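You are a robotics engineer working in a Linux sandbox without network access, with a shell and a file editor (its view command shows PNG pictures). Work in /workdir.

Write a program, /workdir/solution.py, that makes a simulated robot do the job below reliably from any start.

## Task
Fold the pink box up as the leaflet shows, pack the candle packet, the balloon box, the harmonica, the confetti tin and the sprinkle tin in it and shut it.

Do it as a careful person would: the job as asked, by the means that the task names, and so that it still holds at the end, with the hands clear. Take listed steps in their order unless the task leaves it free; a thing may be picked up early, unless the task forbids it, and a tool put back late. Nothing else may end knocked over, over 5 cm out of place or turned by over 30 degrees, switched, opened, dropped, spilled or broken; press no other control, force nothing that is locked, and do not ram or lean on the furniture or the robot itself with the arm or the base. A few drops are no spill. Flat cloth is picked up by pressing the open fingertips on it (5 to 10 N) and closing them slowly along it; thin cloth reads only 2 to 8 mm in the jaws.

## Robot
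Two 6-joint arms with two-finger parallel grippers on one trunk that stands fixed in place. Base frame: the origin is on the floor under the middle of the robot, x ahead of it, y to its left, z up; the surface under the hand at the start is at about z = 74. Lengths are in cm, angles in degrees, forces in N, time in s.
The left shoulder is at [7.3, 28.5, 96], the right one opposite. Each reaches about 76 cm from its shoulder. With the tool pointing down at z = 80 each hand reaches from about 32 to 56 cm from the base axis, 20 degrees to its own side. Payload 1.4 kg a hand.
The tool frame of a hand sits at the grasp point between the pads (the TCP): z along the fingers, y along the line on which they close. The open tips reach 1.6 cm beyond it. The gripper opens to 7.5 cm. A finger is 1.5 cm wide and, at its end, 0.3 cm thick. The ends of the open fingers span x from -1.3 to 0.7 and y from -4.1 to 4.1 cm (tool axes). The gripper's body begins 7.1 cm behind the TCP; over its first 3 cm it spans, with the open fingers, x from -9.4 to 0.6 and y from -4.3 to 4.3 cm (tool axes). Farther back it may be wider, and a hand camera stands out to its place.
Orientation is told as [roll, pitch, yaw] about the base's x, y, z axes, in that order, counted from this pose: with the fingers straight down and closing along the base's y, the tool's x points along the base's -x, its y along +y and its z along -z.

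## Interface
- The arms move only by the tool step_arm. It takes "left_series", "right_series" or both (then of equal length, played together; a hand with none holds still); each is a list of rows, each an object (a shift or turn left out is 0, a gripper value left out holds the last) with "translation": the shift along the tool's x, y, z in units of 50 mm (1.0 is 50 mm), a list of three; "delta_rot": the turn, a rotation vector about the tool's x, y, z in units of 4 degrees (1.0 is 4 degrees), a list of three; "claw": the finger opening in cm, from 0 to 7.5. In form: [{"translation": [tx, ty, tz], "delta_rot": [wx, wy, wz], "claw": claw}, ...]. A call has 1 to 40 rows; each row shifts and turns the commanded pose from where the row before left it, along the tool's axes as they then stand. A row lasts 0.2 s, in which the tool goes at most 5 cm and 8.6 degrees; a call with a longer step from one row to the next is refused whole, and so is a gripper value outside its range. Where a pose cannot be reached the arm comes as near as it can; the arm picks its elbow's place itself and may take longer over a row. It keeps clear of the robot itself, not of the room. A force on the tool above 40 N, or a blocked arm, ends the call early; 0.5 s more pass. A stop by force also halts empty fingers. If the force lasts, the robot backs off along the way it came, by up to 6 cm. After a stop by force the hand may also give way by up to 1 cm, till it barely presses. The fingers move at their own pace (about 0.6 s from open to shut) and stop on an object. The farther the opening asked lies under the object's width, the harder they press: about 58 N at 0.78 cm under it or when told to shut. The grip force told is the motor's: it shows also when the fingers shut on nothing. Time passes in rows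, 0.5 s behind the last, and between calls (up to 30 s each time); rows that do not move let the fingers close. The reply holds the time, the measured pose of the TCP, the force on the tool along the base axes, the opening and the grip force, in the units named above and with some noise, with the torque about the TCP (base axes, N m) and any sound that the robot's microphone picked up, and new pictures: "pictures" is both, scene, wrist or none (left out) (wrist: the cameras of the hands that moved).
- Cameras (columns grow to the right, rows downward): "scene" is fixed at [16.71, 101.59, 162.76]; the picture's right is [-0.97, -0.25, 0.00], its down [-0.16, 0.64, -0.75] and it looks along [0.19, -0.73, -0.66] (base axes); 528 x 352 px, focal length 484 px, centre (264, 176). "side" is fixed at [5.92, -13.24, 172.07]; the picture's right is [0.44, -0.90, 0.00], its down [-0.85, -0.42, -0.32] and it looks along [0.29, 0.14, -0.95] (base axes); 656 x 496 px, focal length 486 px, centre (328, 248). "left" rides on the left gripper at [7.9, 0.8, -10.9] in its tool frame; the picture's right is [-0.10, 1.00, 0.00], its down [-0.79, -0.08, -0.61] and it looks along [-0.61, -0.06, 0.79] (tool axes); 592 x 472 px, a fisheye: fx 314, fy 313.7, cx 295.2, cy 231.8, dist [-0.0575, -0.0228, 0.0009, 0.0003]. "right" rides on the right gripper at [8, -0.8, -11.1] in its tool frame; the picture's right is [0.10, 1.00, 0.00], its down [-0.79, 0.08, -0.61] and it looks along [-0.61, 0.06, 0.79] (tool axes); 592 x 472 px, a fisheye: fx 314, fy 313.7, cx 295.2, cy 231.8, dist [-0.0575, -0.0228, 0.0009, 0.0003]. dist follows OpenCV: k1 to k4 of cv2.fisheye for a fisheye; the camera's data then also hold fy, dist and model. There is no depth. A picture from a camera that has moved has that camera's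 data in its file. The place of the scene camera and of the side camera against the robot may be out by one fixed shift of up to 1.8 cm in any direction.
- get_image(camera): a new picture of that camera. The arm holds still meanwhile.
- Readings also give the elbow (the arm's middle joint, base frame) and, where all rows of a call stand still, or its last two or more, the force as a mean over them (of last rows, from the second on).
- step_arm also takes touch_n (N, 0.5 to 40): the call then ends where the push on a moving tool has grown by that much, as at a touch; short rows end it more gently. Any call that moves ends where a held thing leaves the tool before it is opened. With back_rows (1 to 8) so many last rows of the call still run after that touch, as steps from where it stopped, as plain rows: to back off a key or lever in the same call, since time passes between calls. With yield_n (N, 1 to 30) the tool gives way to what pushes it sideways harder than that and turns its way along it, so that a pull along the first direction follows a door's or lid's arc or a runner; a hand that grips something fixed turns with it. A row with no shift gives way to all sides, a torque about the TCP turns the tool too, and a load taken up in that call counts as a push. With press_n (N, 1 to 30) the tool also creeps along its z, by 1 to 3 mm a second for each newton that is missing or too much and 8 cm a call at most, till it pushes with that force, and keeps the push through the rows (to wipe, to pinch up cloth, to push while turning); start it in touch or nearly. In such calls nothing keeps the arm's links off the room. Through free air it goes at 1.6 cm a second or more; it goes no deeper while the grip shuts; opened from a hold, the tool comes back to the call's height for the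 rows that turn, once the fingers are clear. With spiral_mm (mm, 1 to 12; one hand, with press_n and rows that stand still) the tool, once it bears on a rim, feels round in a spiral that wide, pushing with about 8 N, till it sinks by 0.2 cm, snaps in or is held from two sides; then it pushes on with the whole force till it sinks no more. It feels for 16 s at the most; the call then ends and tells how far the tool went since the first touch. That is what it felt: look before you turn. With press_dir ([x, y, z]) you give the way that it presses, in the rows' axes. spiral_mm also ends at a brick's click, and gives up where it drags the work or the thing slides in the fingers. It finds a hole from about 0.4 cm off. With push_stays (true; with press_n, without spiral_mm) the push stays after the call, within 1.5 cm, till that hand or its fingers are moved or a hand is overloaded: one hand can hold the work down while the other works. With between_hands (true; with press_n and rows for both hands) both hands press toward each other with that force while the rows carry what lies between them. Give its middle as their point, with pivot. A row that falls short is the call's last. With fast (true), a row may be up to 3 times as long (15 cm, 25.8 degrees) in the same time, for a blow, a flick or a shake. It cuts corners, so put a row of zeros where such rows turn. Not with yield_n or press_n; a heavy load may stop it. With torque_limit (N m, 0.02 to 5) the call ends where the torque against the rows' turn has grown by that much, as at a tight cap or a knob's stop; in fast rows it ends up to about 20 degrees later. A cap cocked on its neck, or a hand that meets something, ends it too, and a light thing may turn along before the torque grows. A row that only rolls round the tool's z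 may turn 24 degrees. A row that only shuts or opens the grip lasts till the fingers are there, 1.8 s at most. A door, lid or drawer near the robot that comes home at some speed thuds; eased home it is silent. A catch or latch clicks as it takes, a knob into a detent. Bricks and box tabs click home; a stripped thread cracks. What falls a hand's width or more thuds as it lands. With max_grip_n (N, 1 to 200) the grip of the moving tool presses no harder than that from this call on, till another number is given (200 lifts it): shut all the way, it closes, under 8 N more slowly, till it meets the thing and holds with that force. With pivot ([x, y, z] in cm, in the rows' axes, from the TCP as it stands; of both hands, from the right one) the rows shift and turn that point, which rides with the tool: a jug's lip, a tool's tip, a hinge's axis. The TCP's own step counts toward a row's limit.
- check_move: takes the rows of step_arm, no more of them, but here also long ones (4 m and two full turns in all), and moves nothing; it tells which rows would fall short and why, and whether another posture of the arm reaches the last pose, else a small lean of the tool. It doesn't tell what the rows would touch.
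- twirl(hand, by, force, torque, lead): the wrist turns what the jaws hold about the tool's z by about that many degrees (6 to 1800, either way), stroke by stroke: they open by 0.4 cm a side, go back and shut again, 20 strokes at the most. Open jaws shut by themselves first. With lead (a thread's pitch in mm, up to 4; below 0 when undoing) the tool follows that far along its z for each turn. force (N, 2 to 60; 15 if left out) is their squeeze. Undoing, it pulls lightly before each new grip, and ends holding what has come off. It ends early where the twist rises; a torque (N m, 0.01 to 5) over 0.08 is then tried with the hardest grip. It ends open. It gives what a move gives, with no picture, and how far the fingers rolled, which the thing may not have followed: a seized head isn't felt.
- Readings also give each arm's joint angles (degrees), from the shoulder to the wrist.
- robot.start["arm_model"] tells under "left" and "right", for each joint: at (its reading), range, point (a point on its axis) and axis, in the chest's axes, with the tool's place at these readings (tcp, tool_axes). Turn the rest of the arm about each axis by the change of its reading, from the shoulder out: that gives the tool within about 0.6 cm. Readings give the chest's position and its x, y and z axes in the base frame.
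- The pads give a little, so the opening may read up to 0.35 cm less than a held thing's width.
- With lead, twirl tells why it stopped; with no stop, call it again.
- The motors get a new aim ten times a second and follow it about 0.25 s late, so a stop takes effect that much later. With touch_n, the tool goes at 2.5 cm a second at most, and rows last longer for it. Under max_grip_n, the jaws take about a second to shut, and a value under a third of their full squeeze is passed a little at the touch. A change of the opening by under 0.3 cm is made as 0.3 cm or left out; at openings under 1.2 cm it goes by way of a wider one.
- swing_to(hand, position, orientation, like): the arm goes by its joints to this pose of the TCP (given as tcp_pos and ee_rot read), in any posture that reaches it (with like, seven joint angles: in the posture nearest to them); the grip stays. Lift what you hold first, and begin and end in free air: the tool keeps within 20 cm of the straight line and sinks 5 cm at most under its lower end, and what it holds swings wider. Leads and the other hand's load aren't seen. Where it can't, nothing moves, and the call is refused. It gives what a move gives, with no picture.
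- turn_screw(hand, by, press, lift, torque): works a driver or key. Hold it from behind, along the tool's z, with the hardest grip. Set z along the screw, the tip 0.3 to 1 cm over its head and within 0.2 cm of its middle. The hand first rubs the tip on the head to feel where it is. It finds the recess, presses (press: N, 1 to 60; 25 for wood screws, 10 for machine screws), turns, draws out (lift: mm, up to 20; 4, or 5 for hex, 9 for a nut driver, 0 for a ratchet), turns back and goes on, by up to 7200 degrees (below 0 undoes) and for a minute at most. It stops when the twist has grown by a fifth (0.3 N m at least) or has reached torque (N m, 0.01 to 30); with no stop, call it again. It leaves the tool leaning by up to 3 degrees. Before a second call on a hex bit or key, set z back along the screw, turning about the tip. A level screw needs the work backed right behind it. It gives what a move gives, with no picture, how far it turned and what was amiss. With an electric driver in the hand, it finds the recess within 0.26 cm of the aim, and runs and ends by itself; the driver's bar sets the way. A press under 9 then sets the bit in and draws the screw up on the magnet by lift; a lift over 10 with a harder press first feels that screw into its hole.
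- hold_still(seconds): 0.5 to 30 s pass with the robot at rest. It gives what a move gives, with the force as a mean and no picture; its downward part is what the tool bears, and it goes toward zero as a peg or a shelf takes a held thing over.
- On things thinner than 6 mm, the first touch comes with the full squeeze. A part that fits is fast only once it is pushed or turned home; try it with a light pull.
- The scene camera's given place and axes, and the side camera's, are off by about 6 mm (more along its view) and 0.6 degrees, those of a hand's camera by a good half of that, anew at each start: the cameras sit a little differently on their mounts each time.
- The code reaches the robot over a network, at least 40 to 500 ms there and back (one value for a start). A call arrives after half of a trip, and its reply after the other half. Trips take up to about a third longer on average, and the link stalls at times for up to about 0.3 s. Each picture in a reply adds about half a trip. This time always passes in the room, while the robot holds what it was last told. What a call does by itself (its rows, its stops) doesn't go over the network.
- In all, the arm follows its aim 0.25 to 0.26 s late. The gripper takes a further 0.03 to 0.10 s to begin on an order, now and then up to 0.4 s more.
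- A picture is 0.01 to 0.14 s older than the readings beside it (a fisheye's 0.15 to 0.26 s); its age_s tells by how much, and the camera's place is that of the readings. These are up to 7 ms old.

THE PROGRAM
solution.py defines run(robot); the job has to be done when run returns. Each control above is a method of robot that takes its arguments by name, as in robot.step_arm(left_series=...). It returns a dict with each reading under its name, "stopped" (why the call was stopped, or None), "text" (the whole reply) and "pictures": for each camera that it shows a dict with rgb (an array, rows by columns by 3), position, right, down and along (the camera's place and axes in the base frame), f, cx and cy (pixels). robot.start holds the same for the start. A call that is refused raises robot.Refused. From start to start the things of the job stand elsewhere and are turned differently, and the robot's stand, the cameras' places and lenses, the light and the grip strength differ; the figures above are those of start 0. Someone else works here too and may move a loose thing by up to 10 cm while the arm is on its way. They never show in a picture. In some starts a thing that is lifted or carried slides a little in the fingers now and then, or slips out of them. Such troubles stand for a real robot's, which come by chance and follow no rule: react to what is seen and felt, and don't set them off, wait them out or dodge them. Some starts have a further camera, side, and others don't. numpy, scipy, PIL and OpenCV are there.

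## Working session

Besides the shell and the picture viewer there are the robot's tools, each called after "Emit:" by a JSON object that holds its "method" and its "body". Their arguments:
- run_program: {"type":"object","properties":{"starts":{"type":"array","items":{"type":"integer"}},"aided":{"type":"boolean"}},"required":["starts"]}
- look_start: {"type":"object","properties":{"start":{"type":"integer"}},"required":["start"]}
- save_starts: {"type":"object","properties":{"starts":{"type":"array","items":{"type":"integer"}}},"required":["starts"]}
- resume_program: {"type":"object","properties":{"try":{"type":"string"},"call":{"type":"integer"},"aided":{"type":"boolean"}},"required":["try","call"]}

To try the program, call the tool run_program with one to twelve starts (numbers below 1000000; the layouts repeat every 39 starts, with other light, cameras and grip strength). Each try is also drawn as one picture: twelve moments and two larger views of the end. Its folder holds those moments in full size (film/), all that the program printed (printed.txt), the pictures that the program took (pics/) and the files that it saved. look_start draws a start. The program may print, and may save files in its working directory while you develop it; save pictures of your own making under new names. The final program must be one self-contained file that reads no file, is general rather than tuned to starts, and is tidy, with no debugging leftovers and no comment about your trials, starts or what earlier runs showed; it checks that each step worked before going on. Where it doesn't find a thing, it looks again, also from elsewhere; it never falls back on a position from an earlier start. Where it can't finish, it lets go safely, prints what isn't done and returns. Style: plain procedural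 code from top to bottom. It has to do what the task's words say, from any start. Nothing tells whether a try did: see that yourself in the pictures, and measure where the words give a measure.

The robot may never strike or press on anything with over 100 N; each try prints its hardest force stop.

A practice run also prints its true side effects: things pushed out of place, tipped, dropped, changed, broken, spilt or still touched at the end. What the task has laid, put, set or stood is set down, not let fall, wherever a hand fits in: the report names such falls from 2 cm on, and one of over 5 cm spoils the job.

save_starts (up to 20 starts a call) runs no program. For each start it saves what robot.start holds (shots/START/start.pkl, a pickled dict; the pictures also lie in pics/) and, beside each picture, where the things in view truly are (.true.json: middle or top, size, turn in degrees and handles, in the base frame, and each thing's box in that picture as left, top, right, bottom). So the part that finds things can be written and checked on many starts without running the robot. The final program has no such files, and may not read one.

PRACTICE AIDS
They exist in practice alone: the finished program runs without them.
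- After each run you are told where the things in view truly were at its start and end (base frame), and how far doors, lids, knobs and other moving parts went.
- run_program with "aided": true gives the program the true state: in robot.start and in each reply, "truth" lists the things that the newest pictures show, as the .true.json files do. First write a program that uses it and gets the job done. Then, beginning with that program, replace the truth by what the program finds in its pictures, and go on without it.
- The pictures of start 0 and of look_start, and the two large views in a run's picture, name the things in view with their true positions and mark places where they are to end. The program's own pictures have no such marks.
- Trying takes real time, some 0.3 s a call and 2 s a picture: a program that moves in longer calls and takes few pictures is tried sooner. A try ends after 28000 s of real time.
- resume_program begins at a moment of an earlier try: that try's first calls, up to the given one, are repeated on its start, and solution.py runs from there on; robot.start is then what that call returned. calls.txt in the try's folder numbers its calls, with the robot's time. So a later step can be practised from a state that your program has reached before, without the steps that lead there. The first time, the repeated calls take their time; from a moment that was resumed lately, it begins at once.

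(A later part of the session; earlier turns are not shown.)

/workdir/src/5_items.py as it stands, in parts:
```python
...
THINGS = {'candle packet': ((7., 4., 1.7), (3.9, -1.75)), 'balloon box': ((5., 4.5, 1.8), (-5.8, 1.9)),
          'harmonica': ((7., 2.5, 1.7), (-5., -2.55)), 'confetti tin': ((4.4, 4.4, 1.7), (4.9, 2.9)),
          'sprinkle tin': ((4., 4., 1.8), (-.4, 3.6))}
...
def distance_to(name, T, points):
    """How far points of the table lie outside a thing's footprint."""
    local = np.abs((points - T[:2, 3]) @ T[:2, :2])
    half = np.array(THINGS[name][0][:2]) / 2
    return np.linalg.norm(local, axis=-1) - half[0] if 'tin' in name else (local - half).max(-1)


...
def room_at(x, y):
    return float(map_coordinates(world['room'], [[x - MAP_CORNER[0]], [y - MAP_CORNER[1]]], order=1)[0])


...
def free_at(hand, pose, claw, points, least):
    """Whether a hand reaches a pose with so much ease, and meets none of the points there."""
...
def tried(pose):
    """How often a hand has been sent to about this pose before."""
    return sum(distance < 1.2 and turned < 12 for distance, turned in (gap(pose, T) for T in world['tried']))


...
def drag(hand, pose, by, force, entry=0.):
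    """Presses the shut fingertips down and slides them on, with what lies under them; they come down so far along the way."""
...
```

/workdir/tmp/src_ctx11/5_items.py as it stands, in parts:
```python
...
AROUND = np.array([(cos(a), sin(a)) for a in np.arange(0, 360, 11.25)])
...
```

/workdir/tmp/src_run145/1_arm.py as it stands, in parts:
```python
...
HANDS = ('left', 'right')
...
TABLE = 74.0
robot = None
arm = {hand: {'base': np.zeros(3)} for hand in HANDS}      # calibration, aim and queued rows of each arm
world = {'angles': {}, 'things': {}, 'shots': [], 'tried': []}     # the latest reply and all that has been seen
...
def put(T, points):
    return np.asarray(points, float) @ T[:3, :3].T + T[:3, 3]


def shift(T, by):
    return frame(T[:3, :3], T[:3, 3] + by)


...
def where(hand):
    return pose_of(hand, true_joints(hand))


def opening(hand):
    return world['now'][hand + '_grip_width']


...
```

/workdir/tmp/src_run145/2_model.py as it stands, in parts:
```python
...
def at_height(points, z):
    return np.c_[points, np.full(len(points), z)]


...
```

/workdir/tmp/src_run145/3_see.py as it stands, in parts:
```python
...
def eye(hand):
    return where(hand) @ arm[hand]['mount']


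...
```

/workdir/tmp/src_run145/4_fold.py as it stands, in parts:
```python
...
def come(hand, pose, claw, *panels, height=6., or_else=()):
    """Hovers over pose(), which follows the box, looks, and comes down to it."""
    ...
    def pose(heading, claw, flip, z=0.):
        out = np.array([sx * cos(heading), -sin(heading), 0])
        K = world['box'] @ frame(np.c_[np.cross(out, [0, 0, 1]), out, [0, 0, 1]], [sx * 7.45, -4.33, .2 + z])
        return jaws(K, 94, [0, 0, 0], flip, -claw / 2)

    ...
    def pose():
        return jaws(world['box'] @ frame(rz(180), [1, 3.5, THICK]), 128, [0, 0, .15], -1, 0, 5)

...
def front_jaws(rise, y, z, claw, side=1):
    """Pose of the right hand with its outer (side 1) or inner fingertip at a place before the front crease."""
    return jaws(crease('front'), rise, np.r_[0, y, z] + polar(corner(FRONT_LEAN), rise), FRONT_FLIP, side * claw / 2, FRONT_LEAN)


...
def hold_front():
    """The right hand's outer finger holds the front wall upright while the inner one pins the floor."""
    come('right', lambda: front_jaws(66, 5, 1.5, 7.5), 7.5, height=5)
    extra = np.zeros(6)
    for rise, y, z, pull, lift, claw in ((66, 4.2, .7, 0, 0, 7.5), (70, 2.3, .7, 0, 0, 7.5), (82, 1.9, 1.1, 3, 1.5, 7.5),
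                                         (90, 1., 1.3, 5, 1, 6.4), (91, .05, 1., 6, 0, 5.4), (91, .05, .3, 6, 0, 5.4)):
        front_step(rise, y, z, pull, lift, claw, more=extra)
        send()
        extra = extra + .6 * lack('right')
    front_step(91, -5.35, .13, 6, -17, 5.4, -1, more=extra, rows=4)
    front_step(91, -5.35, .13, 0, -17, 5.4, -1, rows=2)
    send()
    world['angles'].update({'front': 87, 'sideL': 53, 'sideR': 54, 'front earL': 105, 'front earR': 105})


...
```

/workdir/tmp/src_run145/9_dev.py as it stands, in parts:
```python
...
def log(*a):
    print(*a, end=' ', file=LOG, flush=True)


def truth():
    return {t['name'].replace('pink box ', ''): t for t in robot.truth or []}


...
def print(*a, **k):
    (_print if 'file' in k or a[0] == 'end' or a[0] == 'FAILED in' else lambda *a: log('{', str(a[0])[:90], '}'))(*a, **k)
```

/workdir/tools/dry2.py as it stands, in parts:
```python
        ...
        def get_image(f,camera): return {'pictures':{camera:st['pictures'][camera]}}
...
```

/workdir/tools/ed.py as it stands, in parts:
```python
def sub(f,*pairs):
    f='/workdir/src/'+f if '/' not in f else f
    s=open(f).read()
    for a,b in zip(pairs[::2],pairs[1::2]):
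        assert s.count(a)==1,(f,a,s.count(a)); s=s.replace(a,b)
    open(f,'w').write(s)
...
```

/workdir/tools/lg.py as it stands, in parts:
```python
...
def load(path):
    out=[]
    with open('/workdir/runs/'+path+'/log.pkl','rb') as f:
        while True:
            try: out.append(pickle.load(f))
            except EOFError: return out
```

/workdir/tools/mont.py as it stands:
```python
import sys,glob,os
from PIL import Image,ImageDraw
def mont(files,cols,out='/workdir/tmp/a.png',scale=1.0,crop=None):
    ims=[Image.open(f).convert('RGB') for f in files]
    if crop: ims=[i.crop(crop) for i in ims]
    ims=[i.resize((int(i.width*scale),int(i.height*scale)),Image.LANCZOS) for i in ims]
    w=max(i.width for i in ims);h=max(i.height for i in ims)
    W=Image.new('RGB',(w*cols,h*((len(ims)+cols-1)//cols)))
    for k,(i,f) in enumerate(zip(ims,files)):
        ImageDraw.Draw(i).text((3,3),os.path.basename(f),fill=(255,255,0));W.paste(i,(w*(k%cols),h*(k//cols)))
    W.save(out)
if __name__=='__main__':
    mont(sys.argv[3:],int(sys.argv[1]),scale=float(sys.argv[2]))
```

```bash
cd /workdir && cat src/5_items.py; cat runs/145_start501/printed.txt
```

```text
# ---------------------------------------------------------------- the things to pack

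# Length, width and height of each thing, and its place on the box's floor.
THINGS = {'candle packet': ((7., 4., 1.7), (3.9, -1.75)), 'balloon box': ((5., 4.5, 1.8), (-5.8, 1.9)),
          'harmonica': ((7., 2.5, 1.7), (-5., -2.55)), 'confetti tin': ((4.4, 4.4, 1.7), (4.9, 2.9)),
          'sprinkle tin': ((4., 4., 1.8), (-.4, 3.6))}
SCANS = [('right', 46, -16, 22), ('right', 30, -24, 0), ('right', 50, 0, 32), ('left', 47, 22, 25), ('left', 30, 18, 0),
         ('left', 50, 5, 35), ('right', 32, -4, 0), ('right', 56, -28, 35), ('right', 42, -34, 10)]
LOW, HIGH = 2.6, 4.95       # carrying heights over the other things and over the walls


def footprint(name):
    half = np.array(THINGS[name][0][:2]) / 2
    return half * AROUND / (1 if 'tin' in name else np.abs(AROUND).max(1, keepdims=True))


def distance_to(name, T, points):
    """How far points of the table lie outside a thing's footprint."""
    local = np.abs((points - T[:2, 3]) @ T[:2, :2])
    half = np.array(THINGS[name][0][:2]) / 2
    return np.linalg.norm(local, axis=-1) - half[0] if 'tin' in name else (local - half).max(-1)


def fit_thing(name, blob, viewer):
    """Lays a thing's silhouette (the harmonica's cover plate) round a blob of points at its top's height; returns pose and misfit."""
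    level, reach = TABLE + 1.75, (blob @ AROUND.T).max(0)
    floor = TABLE + THICK * on_floor(blob.mean(0))
    top = at_height(footprint(name), THINGS[name][0][2])
    body = top * [.91, .91, 1] if name == 'harmonica' else np.r_[top, top * [1, 1, 0]]

    def errors(x):
        rays = put(frame(rz(x[2]), [x[0], x[1], floor]), body) - viewer
        shadow = viewer[:2] + rays[:, :2] * (level - viewer[2]) / rays[:, 2:]
        return np.r_[(shadow @ AROUND.T).max(0) + x[3] - reach, 2 * x[3]]

    side = cv2.minAreaRect(blob.astype(np.float32))[2]
    best = min((least_squares(errors, [*blob.mean(0), yaw, 0], loss='soft_l1', f_scale=.1, x_scale=[1, 1, 20, 1])
                for yaw in (side, side + 90)), key=lambda fit: fit.cost)
    yaw = 0 if 'tin' in name else (best.x[2] + 90) % 180 - 90
    return frame(rz(yaw), [*best.x[:2], floor]), np.sqrt(np.mean(best.fun ** 2)) + abs(best.x[3]) / 3


def find_things(picture, camera):
    """The things that show whole in a picture, each told by its colour and its size."""
    step, found = .125, {}
    red, blue, light = np.moveaxis(from_above(picture, camera, picture['hues'], TABLE + 1.75, step), -1, 0)
    hue, strong = atan(blue, red), np.hypot(red, blue) > .24
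    white = (np.abs(red - .04) < .16) & (np.abs(blue + .04) < .15) & (light > .7)
    masks = {'candle packet': ((blue - red > .44) & (blue > .015)) | ((blue - red > .3) & (blue > .035) & (light > .7)),
             'balloon box': strong & (hue > -68) & (hue < -25), 'confetti tin': strong & (hue < -118) & (blue < -.17),
             'sprinkle tin': strong & (hue > -108) & (hue < -72), 'harmonica': white}
    for name, mask in masks.items():
        mask = cv2.medianBlur((mask & (light > .12)).astype(np.uint8), 3)
        grown = cv2.dilate(mask, np.ones((5, 5), np.uint8))
        area, fits = np.prod(THINGS[name][0][:2]) / step ** 2, []
        for joined in [mask] if name == 'harmonica' else [grown, grown | white]:
            _, labels, stats, _ = cv2.connectedComponentsWithStats(joined)
            whole = ((stats[:, :2] > 0) & (stats[:, :2] + stats[:, 2:4] < mask.shape[::-1])).all(1)
            for k in np.nonzero(whole & (stats[:, 4] > .5 * area) & (stats[:, 4] < 3 * area))[0]:
                if mask[labels == k].sum() > .25 * area:
                    blob = np.argwhere((labels == k) & ((mask > 0) | white)) * step + MAP_CORNER
                    fits.append(fit_thing(name, blob, camera[:3, 3]))
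        fits = [(T, error) for T, error in fits if error < .4 and plausible(name, T, picture, camera, found)]
        if fits:
            found[name] = min(fits, key=lambda fit: fit[1])[0]
    return found


def plausible(name, T, picture, camera, found):
    """Whether a find is in clear and steep view, lies on the table or in the box, and is not the label of another thing."""
    x, y, z = camera[:3, 3] - T[:3, 3]
    top, around = (project(picture, camera, put(T, at_height(footprint(name) + more * AROUND, z))) for more, z in ((0, 1.7), (1.5, 0)))
    ground = sample(picture['teal'], around, 0) + (sample(picture['evidence'], around, 0) > 0)
    others = {**world['things'], **found} if name == 'harmonica' else {}
    return (atan(z, np.hypot(x, y)) > 28 and ground.mean() > .25 and sample(picture['clear'], top, 0).mean() > .8
            and all(distance_to(thing, U, T[:2, 3]) > 0 for thing, U in others.items() if thing != name))


def on_floor(place):
    x, y, _ = put(inv(world['box']), [*place[:2], TABLE])
    return abs(x) < 9 and abs(y) < 6.3


def note_things(picture, hand):
    """Notes the things that a picture shows and returns their names."""
    found = find_things(picture, eye(hand))
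    world['things'].update(found)
    return set(found)


def scan_table(wanted, least=1):
    """Pictures the table from one place after another till the wanted things are found; notes where the table is."""
    wanted, last = set(wanted), None
    for count, (hand, *view) in enumerate(SCANS, 1):
        if last and last != hand:
            aside(last)
        picture, last = overview(hand, *view), hand
        wanted -= note_things(picture, hand)
        world['table'] = np.maximum(world.get('table', 0), from_above(picture, eye(hand), picture['teal'], TABLE, 1.))
        if count >= least and not wanted:
            break
    aside(last)
    if wanted:
        raise Unfinished('finding the ' + ' and the '.join(wanted))


def table_room():
    """For each square centimetre of the map, how far it is from the table's edge and from all that stands on the table."""
    free = (world['table'] > .5).astype(np.uint8)
    for points in [card_points()] + [put(T, at_height(footprint(name), 0)) for name, T in world['things'].items()]:
        hull = cv2.convexHull(np.round(points[:, :2] - MAP_CORNER).astype(np.int32)[:, ::-1])
        cv2.fillPoly(free, [hull], 1)
    free = cv2.morphologyEx(np.pad(free, 4), cv2.MORPH_CLOSE, np.ones((5, 5), np.uint8))
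    return cv2.distanceTransform(free, cv2.DIST_L2, 5)[4:-4, 4:-4]


def table_edges():
    """Where the table begins, and where the leaflet stands on it, all along the stretch on which the box is folded."""
    top = cv2.morphologyEx((world['room'] > 0).astype(np.uint8), cv2.MORPH_OPEN, np.ones((3, 3), np.uint8))
    cv2.fillPoly(top, [cv2.convexHull(max(cv2.findContours(top, cv2.RETR_EXTERNAL, cv2.CHAIN_APPROX_NONE)[0], key=len))], 1)
    stretch = np.arange(8, 38) - int(MAP_CORNER[1])
    return (MAP_CORNER[0] + top[:, stretch].argmax(0).max() - .5,
            min(next(x for x in range(44, 90) if room_at(x, y) == 0) for y in range(0, 44, 2)) - .5)


def room_at(x, y):
    return float(map_coordinates(world['room'], [[x - MAP_CORNER[0]], [y - MAP_CORNER[1]]], order=1)[0])


def holds(name, skews):
    """Ways to hold a thing, the plainest first: the tool's pose in the thing's frame and the width between the fingers."""
    length, width, _ = THINGS[name][0]
    axes = range(0, 360, 15) if 'tin' in name else (0, 180) if length > 6 else (0, 90, 180, 270)
    ways = [(axis, skew, lean, back) for axis in axes for skew in ((0,) if 'tin' in name else skews)
            for lean in (20, 28, 10, 0, 35, 42, 47, 50, 53, -15, -28, -33) for back in (0, .6 if 'tin' in name else 1.3 * (abs(skew) < 25))]
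    for axis, skew, lean, back in sorted(ways, key=lambda way: abs(way[1]) + abs(way[2] - 20) + 25 * way[3]):
        height = .25 + corner(lean) + .25 * max(0, lean - 50)
        hold = at(tool(axis + skew, lean), [-back * cos(axis), -back * sin(axis), height], tip(1))
        yield hold, (length if axis % 180 else width) / cos(skew) + 1.5 * sin(abs(skew))


def obstacles(name):
    """Points of the raised card and of the other things."""
    card = card_points()
    return np.concatenate([card[card[:, 2] > TABLE + 1]] + [put(T, at_height(footprint(thing), z))
                          for thing, T in world['things'].items() if thing != name for z in (.9, 1.8)])


def free_at(hand, pose, claw, points, least):
    """Whether a hand reaches a pose with so much ease, and meets none of the points there."""
    for T in (pose, shift(pose, [0, 0, HIGH])):
        if ease(hand, T) < least or trunk_room(hand, joints_of(hand, T)) < 2.4:
            return False
    x, y, z = put(inv(pose), points).T
    up, out = 1.6 - z, np.abs(y) - claw / 2
    fingers = np.max([-up, up - 8.7, -out, out - .3 - .42 * up, x - .7, -1.3 - up - x], 0)
    body = np.linalg.norm(balls(hand, joints_of(hand, pose))[7:-2, None] - points, axis=2) - RADII[7:-2, None]
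    return (fingers > 0).all() and (body > 0).all()


def tried(pose):
    """How often a hand has been sent to about this pose before."""
    return sum(distance < 1.2 and turned < 12 for distance, turned in (gap(pose, T) for T in world['tried']))


def plan_move(name, T, targets, hand='right', skews=(0,), least=6):
    """A hold that serves where a thing lies and at one of the targets, given as places and headings of the hand; or None."""
    points = obstacles(name)
    for hold, width in holds(name, skews):
        start = T @ hold
        if free_at(hand, start, min(7.5, width + (.9 if on_floor(T[:3, 3]) else 2)), points, least) and tried(start) < 3:
            for place, heading in targets:
                end = frame(rz(heading - yaw_of(hold @ frame(DOWN))), place) @ hold
                near = points[:0] if on_floor(place) else points
                if free_at(hand, end, width + .3, near, least) and ease(hand, blend(start, end, .5)) > 0:
                    return hand, hold, width, end
    return None


def slot(name):
    """Where a thing belongs in the box, clear of those packed before, and the headings of the hand that leave the fingers room."""
    def crowding(by):
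        rim = footprint(name) + THINGS[name][1] + [by, 0]
        gaps = [distance_to(thing, inv(world['box']) @ T, rim).min() for thing, T in world['things'].items() if thing != name]
        return sum(max(0, 1 - room) ** 2 for room in [*gaps, 9.5 - np.abs(rim[:, 0]).max()]) + by ** 2 / 10

    x, y = THINGS[name][1]
    place = put(world['box'], [x + min(np.arange(-1.2, 1.3, .1), key=crowding), y, THICK])
    return [(place, yaw_of(world['box']) + heading) for heading in ((75, 85, 65) if name == 'confetti tin' else (0,))]


def plan_staging(name, eases=(6, 1)):
    """A move that takes a thing to a free spot on the right, from where it can be packed; or None."""
    def free(x, y):
        others = [T[:2, 3] for thing, T in world['things'].items() if thing != name]
        return room_at(x, y) > 5.5 and np.hypot(*(card - [x, y]).T).min() > 5 and np.hypot(*(np.array(others) - [x, y]).T).min() > 9

    start, card = world['things'][name], card_points()[:, :2]
    spots = [np.array([x, y, TABLE]) for x in np.arange(26, 54, 2.) for y in np.arange(-38, -13, 2.) if free(x, y)]
    spots.sort(key=lambda place: abs(np.linalg.norm((place - shoulder('right'))[:2]) - 38) / 2 + np.linalg.norm(place - start[:3, 3]) / 4)
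    for least, places, hand in product(eases, ([place for place in spots if place[0] > 33], spots), ('right', 'left')):
        targets = [(place, bearing(hand, place) + more) for more in (0, 25, -25) for place in places[::2]]
        plan = plan_move(name, start, targets, hand, (0, 12, -12, 22, -22, 32, -32), least)
        if plan:
            return plan
    return None


def plan_drag(name, place, by, hands):
    """A hand, its pose and the shift for sliding a thing (None: the box) by pressing on a place of it; or None.

    The fingers should trail behind the wrist, since they dig in when they are pushed ahead.
    """
    points, ways = obstacles(name), []
    for hand, lean, more, tilt in product(hands, (20, 10, 0, 30, 40, 47, -15, -28, -40), range(-90, 91, 30), (0, 20, -20)):
        pose = at(tool(bearing(hand, place) + more, lean, tilt), place + [0, 0, corner(lean)], tip(1))
        ahead = pose[:3, 2] @ by / np.linalg.norm(by)
        ways.append((abs(lean - 20) / 2 + abs(more) / 3 + abs(tilt) + 150 * max(0, ahead + .2), hand, pose))
    for _, hand, pose in sorted(ways, key=lambda way: way[0]):
        if free_at(hand, pose, 0, points, 5) and free_at(hand, shift(pose, by), 0, points if name else points[:0], 5) and not tried(pose):
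            return hand, pose, by
    return None


def drag(hand, pose, by, force, entry=0.):
    """Presses the shut fingertips down and slides them on, with what lies under them; they come down so far along the way."""
    down = np.array([0, 0, -force])
    hover(hand, shift(pose, entry * by), 0, 4)
    go(hand, shift(pose, entry * by + [0, 0, 1]))
    go(hand, shift(pose, [0, 0, 1]), step=1.5)
    settle(hand)
    go(hand, pose, step=.6)
    go(hand, push=down, rows=4)
    go(hand, shift(pose, by), push=down + .3 * force * by / np.linalg.norm(by), step=1)
    go(hand, push=down, rows=2)
    send()
    lift_off(hand, 5.5)
    go(hand, claw=7.5, rows=3)
    wait(hand, 2)
    send()


def plan_pull(name):
    """A drag that takes a thing along a free path toward the middle of the table; or None."""
    T, points = world['things'][name], np.r_[card_points(), obstacles(name)][:, :2]
    inward, place = np.array([38, -10, TABLE]) - T[:3, 3], T[:3, 3] + [np.clip(19.2 - T[0, 3], 0, 1), 0, THINGS[name][0][2]]
    for by in sorted(6 * at_height(AROUND, 0), key=lambda by: -by @ inward)[:12]:
        if room_at(*(T[:3, 3] + by)[:2]) > 4 and min(distance_to(name, shift(T, s * by), points).min() for s in (.3, .6, 1)) > 1:
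            plan = plan_drag(name, place, by, ['right', 'left'])
            if plan:
                return plan
    return None


def pull_thing(name):
    """Drags a thing that the jaws cannot take where it lies."""
    plan = plan_pull(name)
    if plan is None:
        raise Trouble(f'there is no way to take the {name}')
    hand, pose, by = plan
    world['tried'].append(pose)
    drag(*plan, 9, 1)
    world['things'][name] = shift(world['things'][name], by)
    if name not in note_things(take(hand), hand):
        scan_table([name])
    aside(hand)


def move_thing(name, planner):
    """Picks a thing up and sets it down as the planner says; without a plan it is dragged to a better place."""
    before = None
    for _ in range(4):
        plan = planner()
        if plan is None:
            pull_thing(name)
            return
        hand, hold, width, end = plan
        start = world['things'][name] @ hold
        if before is None:
            world['tried'].append(start)
        if before is None or gap(arm[hand]['aim'], shift(start, [0, 0, 5.5]))[0] > 2.5:
            hover(hand, start, 7.5, 5.5)
        if before is not None and gap(before, start)[0] < 2.5:
            break
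        before = start
        if name not in note_things(take(hand), hand):
            scan_table([name])
    else:
        raise Trouble(f'the {name} is not where it was seen')
    inside = on_floor(start[:3, 3])
    go(hand, shift(start, [0, 0, HIGH if inside else 2.2]), claw=min(7.5, width + (1 if inside else 2.4)))
    settle(hand)
    go(hand, start, step=.8)
    go(hand, claw=0)
    wait(hand, 5)
    send(max_grip_n=12)
    if not THINGS[name][0][1] - .6 < opening(hand) < width + .5:
        raise Trouble(f'the {name} is not between the fingers')
    world['carrying'] = hand
    go(hand, shift(start, [0, 0, HIGH if inside else LOW]), step=1.5)
    if on_floor(end[:3, 3]) and not inside:
        x, y, _ = put(inv(world['box']), end[:3, 3])
        go(hand, shift(end, world['box'][:3, :3] @ [0, -14 - y, LOW]), step=2.5)
        go(hand, shift(end, world['box'][:3, :3] @ [0, -13 - y, HIGH]), step=1.5)
        settle(hand)
    go(hand, shift(end, [0, 0, HIGH if inside or on_floor(end[:3, 3]) else LOW]), step=2.5)
    settle(hand)
    go(hand, end, step=.7)
    send(rest=2)
    del world['carrying']
    world['things'][name] = end @ inv(hold)
    go(hand, claw=opening(hand) + (.8 if on_floor(end[:3, 3]) else 2))
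    wait(hand, 2)
    go(hand, shift(end, [0, 0, 2.2]), step=.8)
    go(hand, shift(end, [0, 0, 6.5]))
    go(hand, claw=7.5)
    wait(hand, 2)
    send(max_grip_n=200)
    note_things(take(hand), hand)
    if hand == 'left':
        aside(hand)


def clear_way():
    """Moves the things that lie where the box is to be folded."""
    def in_way():
        names = [name for name, T in world['things'].items() if T[1, 3] > -10.5]
        return sorted(names, key=lambda name: -np.linalg.norm(world['things'][name][:3, 3] - shoulder('right')))

    def action():
        planners = (lambda name: plan_staging(name, [6]), lambda name: plan_staging(name, [1]), plan_pull)
        name = next((name for planner in planners for name in in_way() if planner(name)), in_way()[0])
        move_thing(name, lambda: plan_staging(name))

    insist('clearing the table', lambda: not in_way(), action, tries=16)
    aside('right')


def pack(name):
    def planner():
        return plan_move(name, world['things'][name], slot(name), least=3) or plan_staging(name)

    insist(f'packing the {name}', lambda: np.linalg.norm(world['things'][name][:3, 3] - slot(name)[0][0]) < 1.5,
           lambda: move_thing(name, planner), tries=7)
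clearing the table: the confetti tin is not between the fingers
clearing the table: the confetti tin is not between the fingers
clearing the table: the confetti tin is not between the fingers
clearing the table: there is no way to take the confetti tin
clearing the table: there is no way to take the confetti tin
clearing the table: there is no way to take the confetti tin
clearing the table: there is no way to take the confetti tin
clearing the table: there is no way to take the confetti tin
clearing the table: there is no way to take the confetti tin
clearing the table: there is no way to take the confetti tin
clearing the table: there is no way to take the confetti tin
clearing the table: there is no way to take the confetti tin
clearing the table: there is no way to take the confetti tin
clearing the table: there is no way to take the confetti tin
clearing the table: there is no way to take the confetti tin
Not done: clearing the table
```

```bash
cd /workdir && ls runs/145_start501/pics/*.png | xargs -n1 basename | tr '\n' ' '; echo; cat runs/145_start501/calls.txt | sed -n 30,140p | awk '{printf "%s:%s ", $1, substr($4,1,3)}'
```

```text
000_left.png 000_right.png 000_scene.png 000_side.png 004_left.png 007_left.png 011_left.png 014_left.png 017_left.png 020_left.png 023_left.png 025_left.png 031_right.png 033_right.png 037_right.png 040_right.png 043_right.png 046_right.png 050_right.png 053_right.png 055_right.png 059_left.png 062_left.png 066_right.png 078_right.png 081_right.png 092_right.png 094_right.png 109_right.png 111_right.png 126_right.png 128_right.png 
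30:get 31:ste 32:get 33:ste 34:ste 35:get 36:ste 37:get 38:ste 39:get 40:ste 41:ste 42:get 43:ste 44:get 45:ste 46:ste 47:get 48:ste 49:ste 50:ste 51:ste 52:ste 53:ste 54:ste 55:ste 56:ste 57:get 58:ste 59:get 60:ste 61:ste 62:ste 63:swi 64:swi 65:ste 66:ste 67:ste 68:get 69:ste 70:get 71:ste 72:ste 73:ste 74:ste 75:ste 76:ste 77:swi 78:swi 79:ste 80:ste 81:ste 82:get 83:ste 84:get 85:ste 86:ste 87:ste 88:ste 89:ste 90:ste 91:swi 92:swi 93:ste 94:ste 95:ste 96:get 97:ste 98:get 99:ste 100:swi 101:swi 102:ste 103:ste 104:swi 105:swi 106:ste 107:ste 108:swi 109:swi 110:ste 111:ste 112:swi 113:swi 114:ste 115:ste 116:swi 117:swi 118:ste 119:ste 120:swi 121:swi 122:ste 123:ste 124:swi 125:swi 126:ste 127:ste 128:swi 129:swi 130:ste 131:ste 132:swi 133:swi 134:ste 135:ste 136:swi 137:swi 138:ste 139:ste 140:swi 
```

```bash
cd /workdir && python tools/mont.py 3 0.7 runs/145_start501/pics/{066,078,081,092,094,109,111,126,128}_right.png
```

```text
(no output)
```

View /workdir/tmp/a.png

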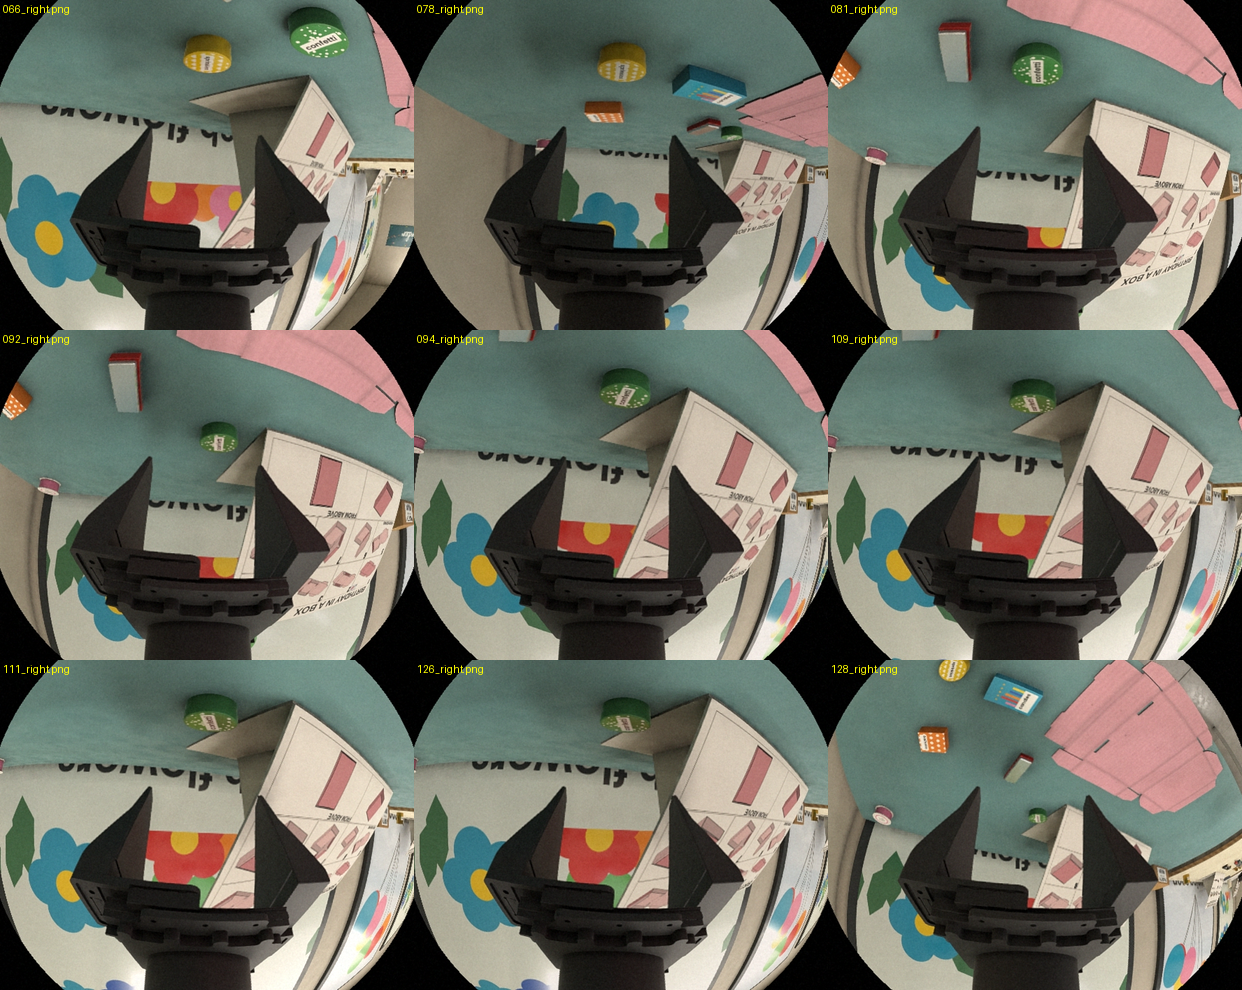

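```bash
cd /workdir && cat tools/ed.py && python - <<'E'
import sys; sys.path.insert(0,'tools')
from ed import sub
sub('src/4_fold.py',"come('right', lambda: front_jaws(66, 5, 1.5, 7.5), 7.5, height=5)","come('right', lambda: front_jaws(66, 7.2, 1.3, 7.5), 7.5, height=5.5)")
E
cat > dev/x501.py <<'E'
_go = go
def go(hand, T=None, *a, **k):
    return _go(hand, T, *a, **k)
_send2 = send
def send(*a, **k):
    hands = [h for h in HANDS if arm[h]['rows']]
    _send2(*a, **k)
    if hands and 'move_thing' in MOVING:
        h = hands[0]; robot.get_image(camera=h); t = truth().get(MOVING['move_thing'])
        W = where(h); G = world.get('gauge', np.eye(4))
        log(f"\n   <{robot.n} tip", put(W, [0, 0, 1.6]), 'lean%.0f' % np.degrees(np.arccos(-W[2, 2])), 'w%.1f' % opening(h), 'est', world['things'][MOVING['move_thing']][:2, 3], 'true', None if not t else put(G, t['centre']), None if not t else np.array(t['centre']), '>')
MOVING = {}
_mt = move_thing
def move_thing(name, planner):
    MOVING['move_thing'] = name
    try: return _mt(name, planner)
    finally: MOVING.clear()
E
export OMP_NUM_THREADS=1 OPENBLAS_NUM_THREADS=1; python tools/build.py until=clear_way extra=dev/x501.py
```

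```text
def sub(f,*pairs):
    f='/workdir/src/'+f if '/' not in f else f
    s=open(f).read()
    for a,b in zip(pairs[::2],pairs[1::2]):
        assert s.count(a)==1,(f,a,s.count(a)); s=s.replace(a,b)
    open(f,'w').write(s)
def cut(f,a,b,new):
    """replace from marker a up to marker b"""
    f='/workdir/src/'+f if '/' not in f else f
    s=open(f).read();i=s.index(a);j=s.index(b,i+1) if b else len(s)
    open(f,'w').write(s[:i]+new+s[j:])
```

Emit:
{"method": "run_program", "body": {"starts": [501], "aided": true}}

```text
start 501: the program ran to its end; ended at 191 s after 84 calls; force stops 0; side effects: none; picture: runs/147_start501/film.png
truly, at the start (base frame, cm): pink box middle [46.0, 4.4, 74.1], turned -6.0 degrees; candle packet middle [47.9, -18.8, 74.8], turned 176.0 degrees; pink box inside top [46.0, 4.6, 74.3], turned -6.0 degrees; balloon box middle [60.4, -28.7, 74.9], turned 13.0 degrees; harmonica middle [61.9, -12.5, 74.8], turned 174.0 degrees; confetti tin middle [63.1, -5.4, 74.8], turned -173.0 degrees; sprinkle tin middle [72.1, -8.4, 74.9], turned 31.0 degrees; pink box inner wall middle [44.6, -8.7, 74.1], turned to 0.0 degrees (shut 90.0, open 0.0); pink box left side middle [34.4, 5.6, 74.1], turned to 0.0 degrees (shut 90.0, open 0.0); pink box left front ear middle [33.5, -3.0, 74.1], turned to 0.0 degrees (shut 90.0, open 0.0); pink box wall top middle [44.8, -6.5, 74.1], turned to -0.0 degrees (shut 90.0, open 0.0); pink box left back ear middle [35.4, 14.1, 74.1], turned to 0.0 degrees (shut 90.0, open 0.0); pink box front wall middle [45.0, -4.2, 74.1], turned to -0.0 degrees (shut 90.0, open 0.0); pink box left lid wing middle [37.2, 22.4, 74.1], turned to 0.0 degrees (shut 90.0, open 0.0); pink box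 back wall middle [46.9, 13.0, 74.1], turned to -0.0 degrees (shut 90.0, open 0.0); pink box right front ear middle [56.6, -5.5, 74.1], turned to 0.0 degrees (shut 90.0, open 0.0)
truly, at the end (base frame, cm): pink box middle [46.0, 4.4, 74.1], turned -6.0 degrees; candle packet middle [47.9, -18.8, 74.8], turned 176.0 degrees; pink box inside top [46.0, 4.6, 74.3], turned -6.0 degrees; balloon box middle [60.4, -28.7, 74.9], turned 13.0 degrees; harmonica middle [61.9, -12.5, 74.8], turned 174.0 degrees; confetti tin middle [44.1, -35.8, 74.8], turned 178.0 degrees; sprinkle tin middle [44.1, -26.0, 74.9], turned 5.0 degrees; pink box left lid wing middle [37.2, 22.4, 74.1], turned to 0.0 degrees (shut 90.0, open 0.0); pink box lid flap middle [48.6, 28.7, 74.1], turned to 0.0 degrees (shut 90.0, open 0.0); pink box lid middle [47.8, 21.0, 74.1], turned to -0.0 degrees (shut 90.0, open 0.0); pink box left back ear middle [35.4, 14.1, 74.1], turned to 0.0 degrees (shut 90.0, open 0.0); pink box back wall middle [46.9, 13.0, 74.1], turned to -0.0 degrees (shut 90.0, open 0.0); pink box right lid wing middle [58.4, 20.1, 74.1], turned to 0.0 degrees (shut 90.0, open 0.0); pink box inner wall middle [44.6, -8.7, 74.1], turned to 0.0 degrees (shut 90.0, open 0.0); pink box left side middle [34.4, 5.6, 74.1], turned to 0.0 degrees (shut 90.0, open 0.0); pink box wall top middle [44.8, -6.5, 74.1], turned to -0.0 degrees (shut 90.0, open 0.0)
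truly, parts that move: pink box inner wall turns from 90 (shut) to 0 (open) degrees: 0 at the start, 0 to 0 on the way, 0 at the end; pink box left side turns from 90 (shut) to 0 (open) degrees: 0 at the start, 0 to 0 on the way, 0 at the end; pink box left front ear turns from 90 (shut) to 0 (open) degrees: 0 at the start, 0 to 0 on the way, 0 at the end; pink box wall top turns from 90 (shut) to 0 (open) degrees: -0 at the start, -0 to -0 on the way, -0 at the end; pink box left back ear turns from 90 (shut) to 0 (open) degrees: 0 at the start, 0 to 0 on the way, 0 at the end; pink box front wall turns from 90 (shut) to 0 (open) degrees: -0 at the start, -0 to -0 on the way, -0 at the end; pink box left lid wing turns from 90 (shut) to 0 (open) degrees: 0 at the start, 0 to 0 on the way, 0 at the end; pink box back wall turns from 90 (shut) to 0 (open) degrees: -0 at the start, -0 to -0 on the way, -0 at the end
end 84 {}
```

```bash
cd /workdir; cut -c1-260 runs/147_start501/trace.txt
```

```text
PREPARE 0: c c c c c c c c c c c c scan_table 
CLEAR_WAY 45: move_thing(sprinkle tin) 
   <47 tip [71.4 -8.8 82.1] lean50 w7.5 est [72.1 -8.4] true [72.1 -8.5 74.9] [72.1 -8.4 74.9] > (con0.3 spr0.1) 
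   <50 tip [71.6 -8.8 76.8] lean47 w6.4 est [72.2 -8.6] true [72.1 -8.5 74.9] [72.1 -8.4 74.9] > 
   <52 tip [71.4 -9.2 76.4] lean46 w6.4 est [72.2 -8.6] true [72.1 -8.5 74.9] [72.1 -8.4 74.9] > 
   <54 tip [71.5 -9.2 76.5] lean46 w6.4 est [72.2 -8.6] true [72.1 -8.5 74.9] [72.1 -8.4 74.9] > 
   <56 tip [71.7 -8.9 77.2] lean47 w6.4 est [72.2 -8.6] true [72.1 -8.5 74.9] [72.1 -8.4 74.9] > 
   <58 tip [71.5 -8.7 74.3] lean47 w3.6 est [72.2 -8.6] true [72.1 -8.3 74.9] [72.1 -8.2 74.9] > 
   <60 tip [ 42.9 -26.1  76.9] lean46 w3.6 est [72.2 -8.6] true [ 44.  -25.9  77.5] [ 44.1 -25.9  77.5] > 
   <62 tip [ 43.2 -26.1  77.4] lean47 w3.6 est [72.2 -8.6] true [ 44.3 -25.9  78.1] [ 44.4 -25.9  78.1] > 
   <64 tip [ 42.9 -26.1  74.4] lean46 w3.6 est [72.2 -8.6] true [ 43.9 -25.9  75. ] [ 44.  -25.9  75. ] > 
   <66 tip [ 43.1 -26.1  81.1] lean47 w7.5 est [ 44. -26.] true [ 44.  -26.   74.9] [ 44.1 -26.   74.9] > (spr0.7) move_thing(confetti tin) 
   <69 tip [63.1 -5.6 81.7] lean35 w7.5 est [63.4 -5.7] true [63.1 -5.5 74.8] [63.1 -5.4 74.8] > (har0.3 con0.1) 
   <72 tip [62.9 -5.6 76.7] lean35 w6.8 est [63.2 -5.5] true [63.1 -5.5 74.8] [63.1 -5.4 74.8] > 
   <74 tip [63.  -5.5 74.3] lean35 w4.3 est [63.2 -5.5] true [63.1 -5.5 74.9] [63.1 -5.4 74.9] > 
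   <76 tip [ 43.6 -36.   76.9] lean34 w4.3 est [63.2 -5.5] true [ 44.  -35.9  77.6] [ 44.1 -35.9  77.6] > 
   <78 tip [ 43.9 -36.   77.3] lean35 w4.3 est [63.2 -5.5] true [ 44.2 -36.   78. ] [ 44.3 -36.   78. ] > 
   <80 tip [ 43.7 -35.9  74.4] lean35 w4.3 est [63.2 -5.5] true [ 44.1 -35.8  75.1] [ 44.2 -35.8  75.1] > 
   <82 tip [ 43.8 -35.8  81. ] lean35 w7.5 est [ 44. -36.] true [ 44.  -35.8  74.8] [ 44.1 -35.8  74.8] > (can1.2 con0.5 spr0.7) 
```

```bash
cd /workdir && ls runs/147_start501/pics/*.png | xargs -n1 basename | tr '\n' ' '; echo; python - <<'E'
import json,glob
for f in ['145_start501/pics/066_right','145_start501/pics/081_right','145_start501/pics/092_right','145_start501/pics/094_right','145_start501/pics/109_right','145_start501/pics/111_right','145_start501/pics/126_right']+[g[5:-5] for g in sorted(glob.glob('runs/147_start501/pics/*right.json'))[-12:]]:
    j=json.load(open('runs/'+f+'.json')); print(f,j['position'],j['along'])
E
sed -n 56,70p runs/145_start501/calls.txt | tr '\n' ';'
```

```text
000_left.png 000_right.png 000_scene.png 000_side.png 004_left.png 007_left.png 011_left.png 014_left.png 017_left.png 020_left.png 023_left.png 025_left.png 031_right.png 033_right.png 037_right.png 040_right.png 043_right.png 045_right.png 050_right.png 053_right.png 055_right.png 059_left.png 062_left.png 066_right.png 067_right.png 069_right.png 071_right.png 073_right.png 076_right.png 079_right.png 081_right.png 083_right.png 086_right.png 088_right.png 089_right.png 092_right.png 093_right.png 095_right.png 097_right.png 100_right.png 102_right.png 104_right.png 106_right.png 107_right.png 
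145_start501/pics/066_right [58.2, -16.23, 84.16] [0.8388, 0.5443, -0.0073]
145_start501/pics/081_right [48.75, -5.71, 87.51] [0.9605, 0.057, -0.2721]
145_start501/pics/092_right [48.76, -5.48, 87.47] [0.9615, 0.0497, -0.2701]
145_start501/pics/094_right [55.06, -8.03, 84.91] [0.9517, 0.2998, -0.0664]
145_start501/pics/109_right [55.21, -7.56, 84.05] [0.9529, 0.3032, -0.0082]
145_start501/pics/111_right [57.66, -7.6, 82.46] [0.9505, 0.2989, 0.0843]
145_start501/pics/126_right [57.9, -7.2, 82.67] [0.9486, 0.3018, 0.0947]
147_start501/pics/086_right [28.15, -27.91, 77.26] [0.9875, 0.1372, -0.0775]
147_start501/pics/088_right [28.36, -27.85, 83.96] [0.9881, 0.1387, -0.066]
147_start501/pics/089_right [28.36, -27.85, 83.97] [0.9882, 0.1387, -0.0659]
147_start501/pics/092_right [48.74, -5.78, 87.43] [0.9601, 0.0572, -0.2737]
147_start501/pics/093_right [48.74, -5.78, 87.43] [0.9601, 0.0573, -0.2737]
147_start501/pics/095_right [48.57, -5.67, 82.58] [0.9585, 0.055, -0.2797]
147_start501/pics/097_right [48.64, -5.51, 80.08] [0.9597, 0.0486, -0.277]
147_start501/pics/100_right [29.88, -34.23, 82.79] [0.9529, -0.1157, -0.2803]
147_start501/pics/102_right [30.07, -34.17, 82.94] [0.9586, -0.111, -0.2624]
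147_start501/pics/104_right [29.88, -34.07, 80.11] [0.9554, -0.1074, -0.275]
147_start501/pics/106_right [30.07, -34.02, 86.79] [0.9571, -0.1054, -0.2696]
147_start501/pics/107_right [30.07, -34.02, 86.8] [0.9572, -0.1054, -0.2695]
56 152.5 s step_arm;57 152.9 s get_image;58 157.6 s step_arm;59 158.0 s get_image;60 159.9 s step_arm;61 167.3 s step_arm;62 170.6 s step_arm;63 171.7 s swing_to;64 172.8 s swing_to;65 174.1 s step_arm;66 180.3 s step_arm;67 185.4 s step_arm;68 185.8 s get_image;69 188.5 s step_arm;70 188.8 s get_image;
```

```bash
cd /workdir && python tools/mont.py 3 0.7 runs/145_start501/pics/081_right.png runs/147_start501/pics/{092,097}_right.png
```

```text
(no output)
```

View /workdir/tmp/a.png

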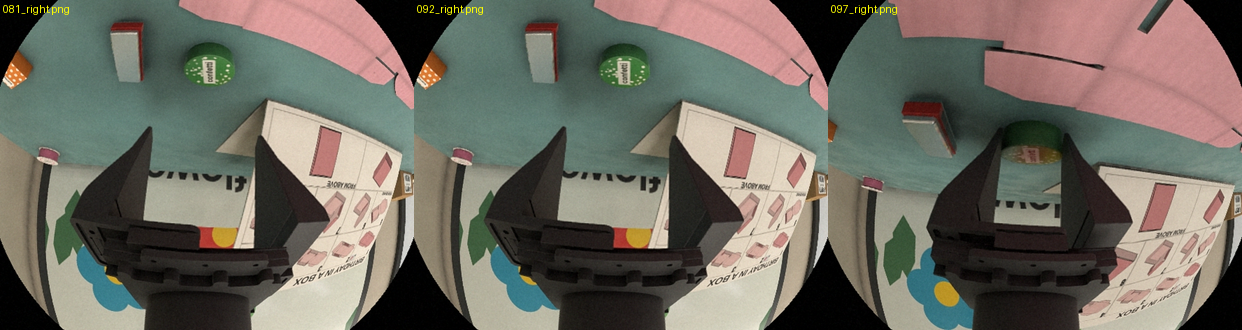

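```bash
cd /workdir && python - <<'E'
import sys; sys.path.insert(0,'tools')
from ed import sub,cut
sub('5_items.py',
'''    """Ways to hold a thing, the plainest first: the tool's pose in the thing's frame and the width between the fingers."""
    length, width, _ = THINGS[name][0]
    axes = range(0, 360, 15) if 'tin' in name else (0, 180) if length > 6 else (0, 90, 180, 270)
    ways = [(axis, skew, lean, back) for axis in axes for skew in ((0,) if 'tin' in name else skews)
            for lean in (20, 28, 10, 0, 35, 42, 47, 50, 53, -15, -28, -33) for back in (0, .6 if 'tin' in name else 1.3 * (abs(skew) < 25))]
''',
'''    """Ways to hold a thing, the plainest first: the tool's pose in the thing's frame and the width between the fingers.

    Leaning fingertips reach past the middle of a tin, which they would else squeeze away.
    """
    length, width, _ = THINGS[name][0]
    leans = (20, 28, 10, 0, 35, 42, 47, 50, 53, -15, -28, -33)
    if 'tin' in name:
        ways = [(axis, 0, lean, -np.clip(lean / 50 - .4, 0, .5)) for axis in range(0, 360, 15) for lean in leans]
    else:
        ways = [(axis, skew, lean, back) for axis in range(0, 360, 180 if length > 6 else 90) for skew in skews for lean in leans
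                for back in {0, 1.3 * (abs(skew) < 25)}]
''',
'abs(way[2] - 20) + 25 * way[3]):','abs(way[2] - 20) + 25 * abs(way[3])):',
'''def plan_drag(name, place, by, hands):''','''def plan_drag(name, place, by, hands, least=5):''',
'(20, 10, 0, 30, 40, 47, -15, -28, -40)','(20, 10, 0, 30, 40, 47, 51, 55, -15, -28, -40)',
'''        if free_at(hand, pose, 0, points, 5) and free_at(hand, shift(pose, by), 0, points if name else points[:0], 5) and not tried(pose):
''','''        if (free_at(hand, pose, 0, points, least) and free_at(hand, shift(pose, by), 0, points if name else points[:0], least)
                and not tried(pose)):
''',
'''    inward, place = np.array([38, -10, TABLE]) - T[:3, 3], T[:3, 3] + [np.clip(19.2 - T[0, 3], 0, 1), 0, THINGS[name][0][2]]
    for by in sorted(6 * at_height(AROUND, 0), key=lambda by: -by @ inward)[:12]:
        if room_at(*(T[:3, 3] + by)[:2]) > 4 and min(distance_to(name, shift(T, s * by), points).min() for s in (.3, .6, 1)) > 1:
            plan = plan_drag(name, place, by, ['right', 'left'])
            if plan:
                return plan
''',
'''    _, width, height = THINGS[name][0]
    inward, top = np.array([38, -10, TABLE]) - T[:3, 3], T[:3, 3] + [np.clip(19.2 - T[0, 3], 0, 1), 0, height]
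    ways = [by for by in sorted(6 * at_height(AROUND, 0), key=lambda by: -by @ inward)[:12]
            if room_at(*(T[:3, 3] + by)[:2]) > 4 and min(distance_to(name, shift(T, s * by), points).min() for s in (.3, .6, 1)) > 1]
    for least, by in product((5, 1), ways):
        plan = plan_drag(name, top + (T[0, 3] > 50) * (width / 2 - 1.3) * by / 6, by, ['right', 'left'], least)
        if plan:
            return plan
''',
'drag(*plan, 9, 1)','drag(*plan, 9, entry=pose[0, 3] < 30)')
E
cat tmp/t22.py; sed -n 1,30p tools/common.py; grep -n "^AROUND" src/*
```

```text
import sys,glob,pickle,time;sys.path.insert(0,'/workdir/tools')
from sol import *
from multiprocessing import Pool
ck={}
for f in sorted(glob.glob('runs/1[23]?_*/prepare.ck')): ck[int(f.split('start')[1].split('/')[0])%39]=f
def one(s):
    a,w,n=pickle.load(open(ck[s],'rb'));M.arm.update(a);M.world.update(w);W=M.world;W['tried']=[];o=[];W['near'],W['far']=M.table_edges()
    if max(M.bending_ease(n,M.best_flip(n)) for n in ('sideL','sideR'))<17.9:
        p=M.plan_drag(None,M.put(W['box'],[-3,0,.26]),1.1*(np.array([M.spot(41,13,15),24,74])-W['box'][:3,3]),['left'])
        o.append(('box',p and round(np.degrees(np.arccos(-p[1][2,2])))))
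    if s in (30,23):
      for _ in range(12):
        names=[n for n,T in W['things'].items() if T[1,3]>-10.5 or T[0,3]<24]
        if not names: break
        t=time.process_time()
        for pl in (lambda n:M.plan_staging(n,[6]),lambda n:M.plan_staging(n,[1]),M.plan_pull):
            n,p=next(((n,p) for n in names for p in [pl(n)] if p),(None,None))
            if p: break
        if not p: o.append(('none',names));break
        if len(p)==3: W['things'][n]=M.shift(W['things'][n],p[2])
        else: W['things'][n]=p[3]@M.inv(p[1])
        o.append((n[:4],p[0],'drag' if len(p)==3 else 'move',W['things'][n][:2,3],round(time.process_time()-t)))
    return s,o
with Pool(2) as P:
    for r in P.map(one,sorted(ck)):
        if r[1]: print(*r)
import json,pickle,glob,numpy as np,cv2
from PIL import Image
def truth(s):
    th={}
    for f in glob.glob(f'/workdir/shots/{s}/pics/*.true.json'):
        for t in json.load(open(f))['things']: th[t['name']]=t
    return th
def start(s): return pickle.load(open(f'/workdir/shots/{s}/start.pkl','rb'))
def project(pic,P):
    P=np.asarray(P,float); d=P-np.array(pic['position'])
    x=d@np.array(pic['right']);y=d@np.array(pic['down']);z=d@np.array(pic['along'])
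    if pic.get('model')=='fisheye':
        r=np.hypot(x,y)+1e-9; t=np.arctan2(r,z); k=pic['dist']
        td=t*(1+k[0]*t**2+k[1]*t**4+k[2]*t**6+k[3]*t**8)
        return np.stack([pic['cx']+pic['f']*td*x/r,pic['cy']+pic['fy']*td*y/r],-1)
    return np.stack([pic['cx']+pic['f']*x/z,pic['cy']+pic['f']*y/z],-1)
def ortho(pic,c,yaw,xr,yr,ppc,z):
    y=np.radians(yaw);R=np.array([[np.cos(y),-np.sin(y)],[np.sin(y),np.cos(y)]])
    u,v=np.meshgrid(np.arange(xr[0],xr[1],1/ppc),np.arange(yr[1],yr[0],-1/ppc))
    p=np.stack([u,v],-1)@R.T+np.array(c[:2])
    P=np.concatenate([p,np.full(u.shape+(1,),z)],-1)
    q=project(pic,P).astype(np.float32)
    return cv2.remap(pic['rgb'],q[...,0],q[...,1],cv2.INTER_CUBIC)
src/3_see.py:11:AROUND = np.array([(cos(a), sin(a)) for a in np.arange(0, 360, 11.25)])
```

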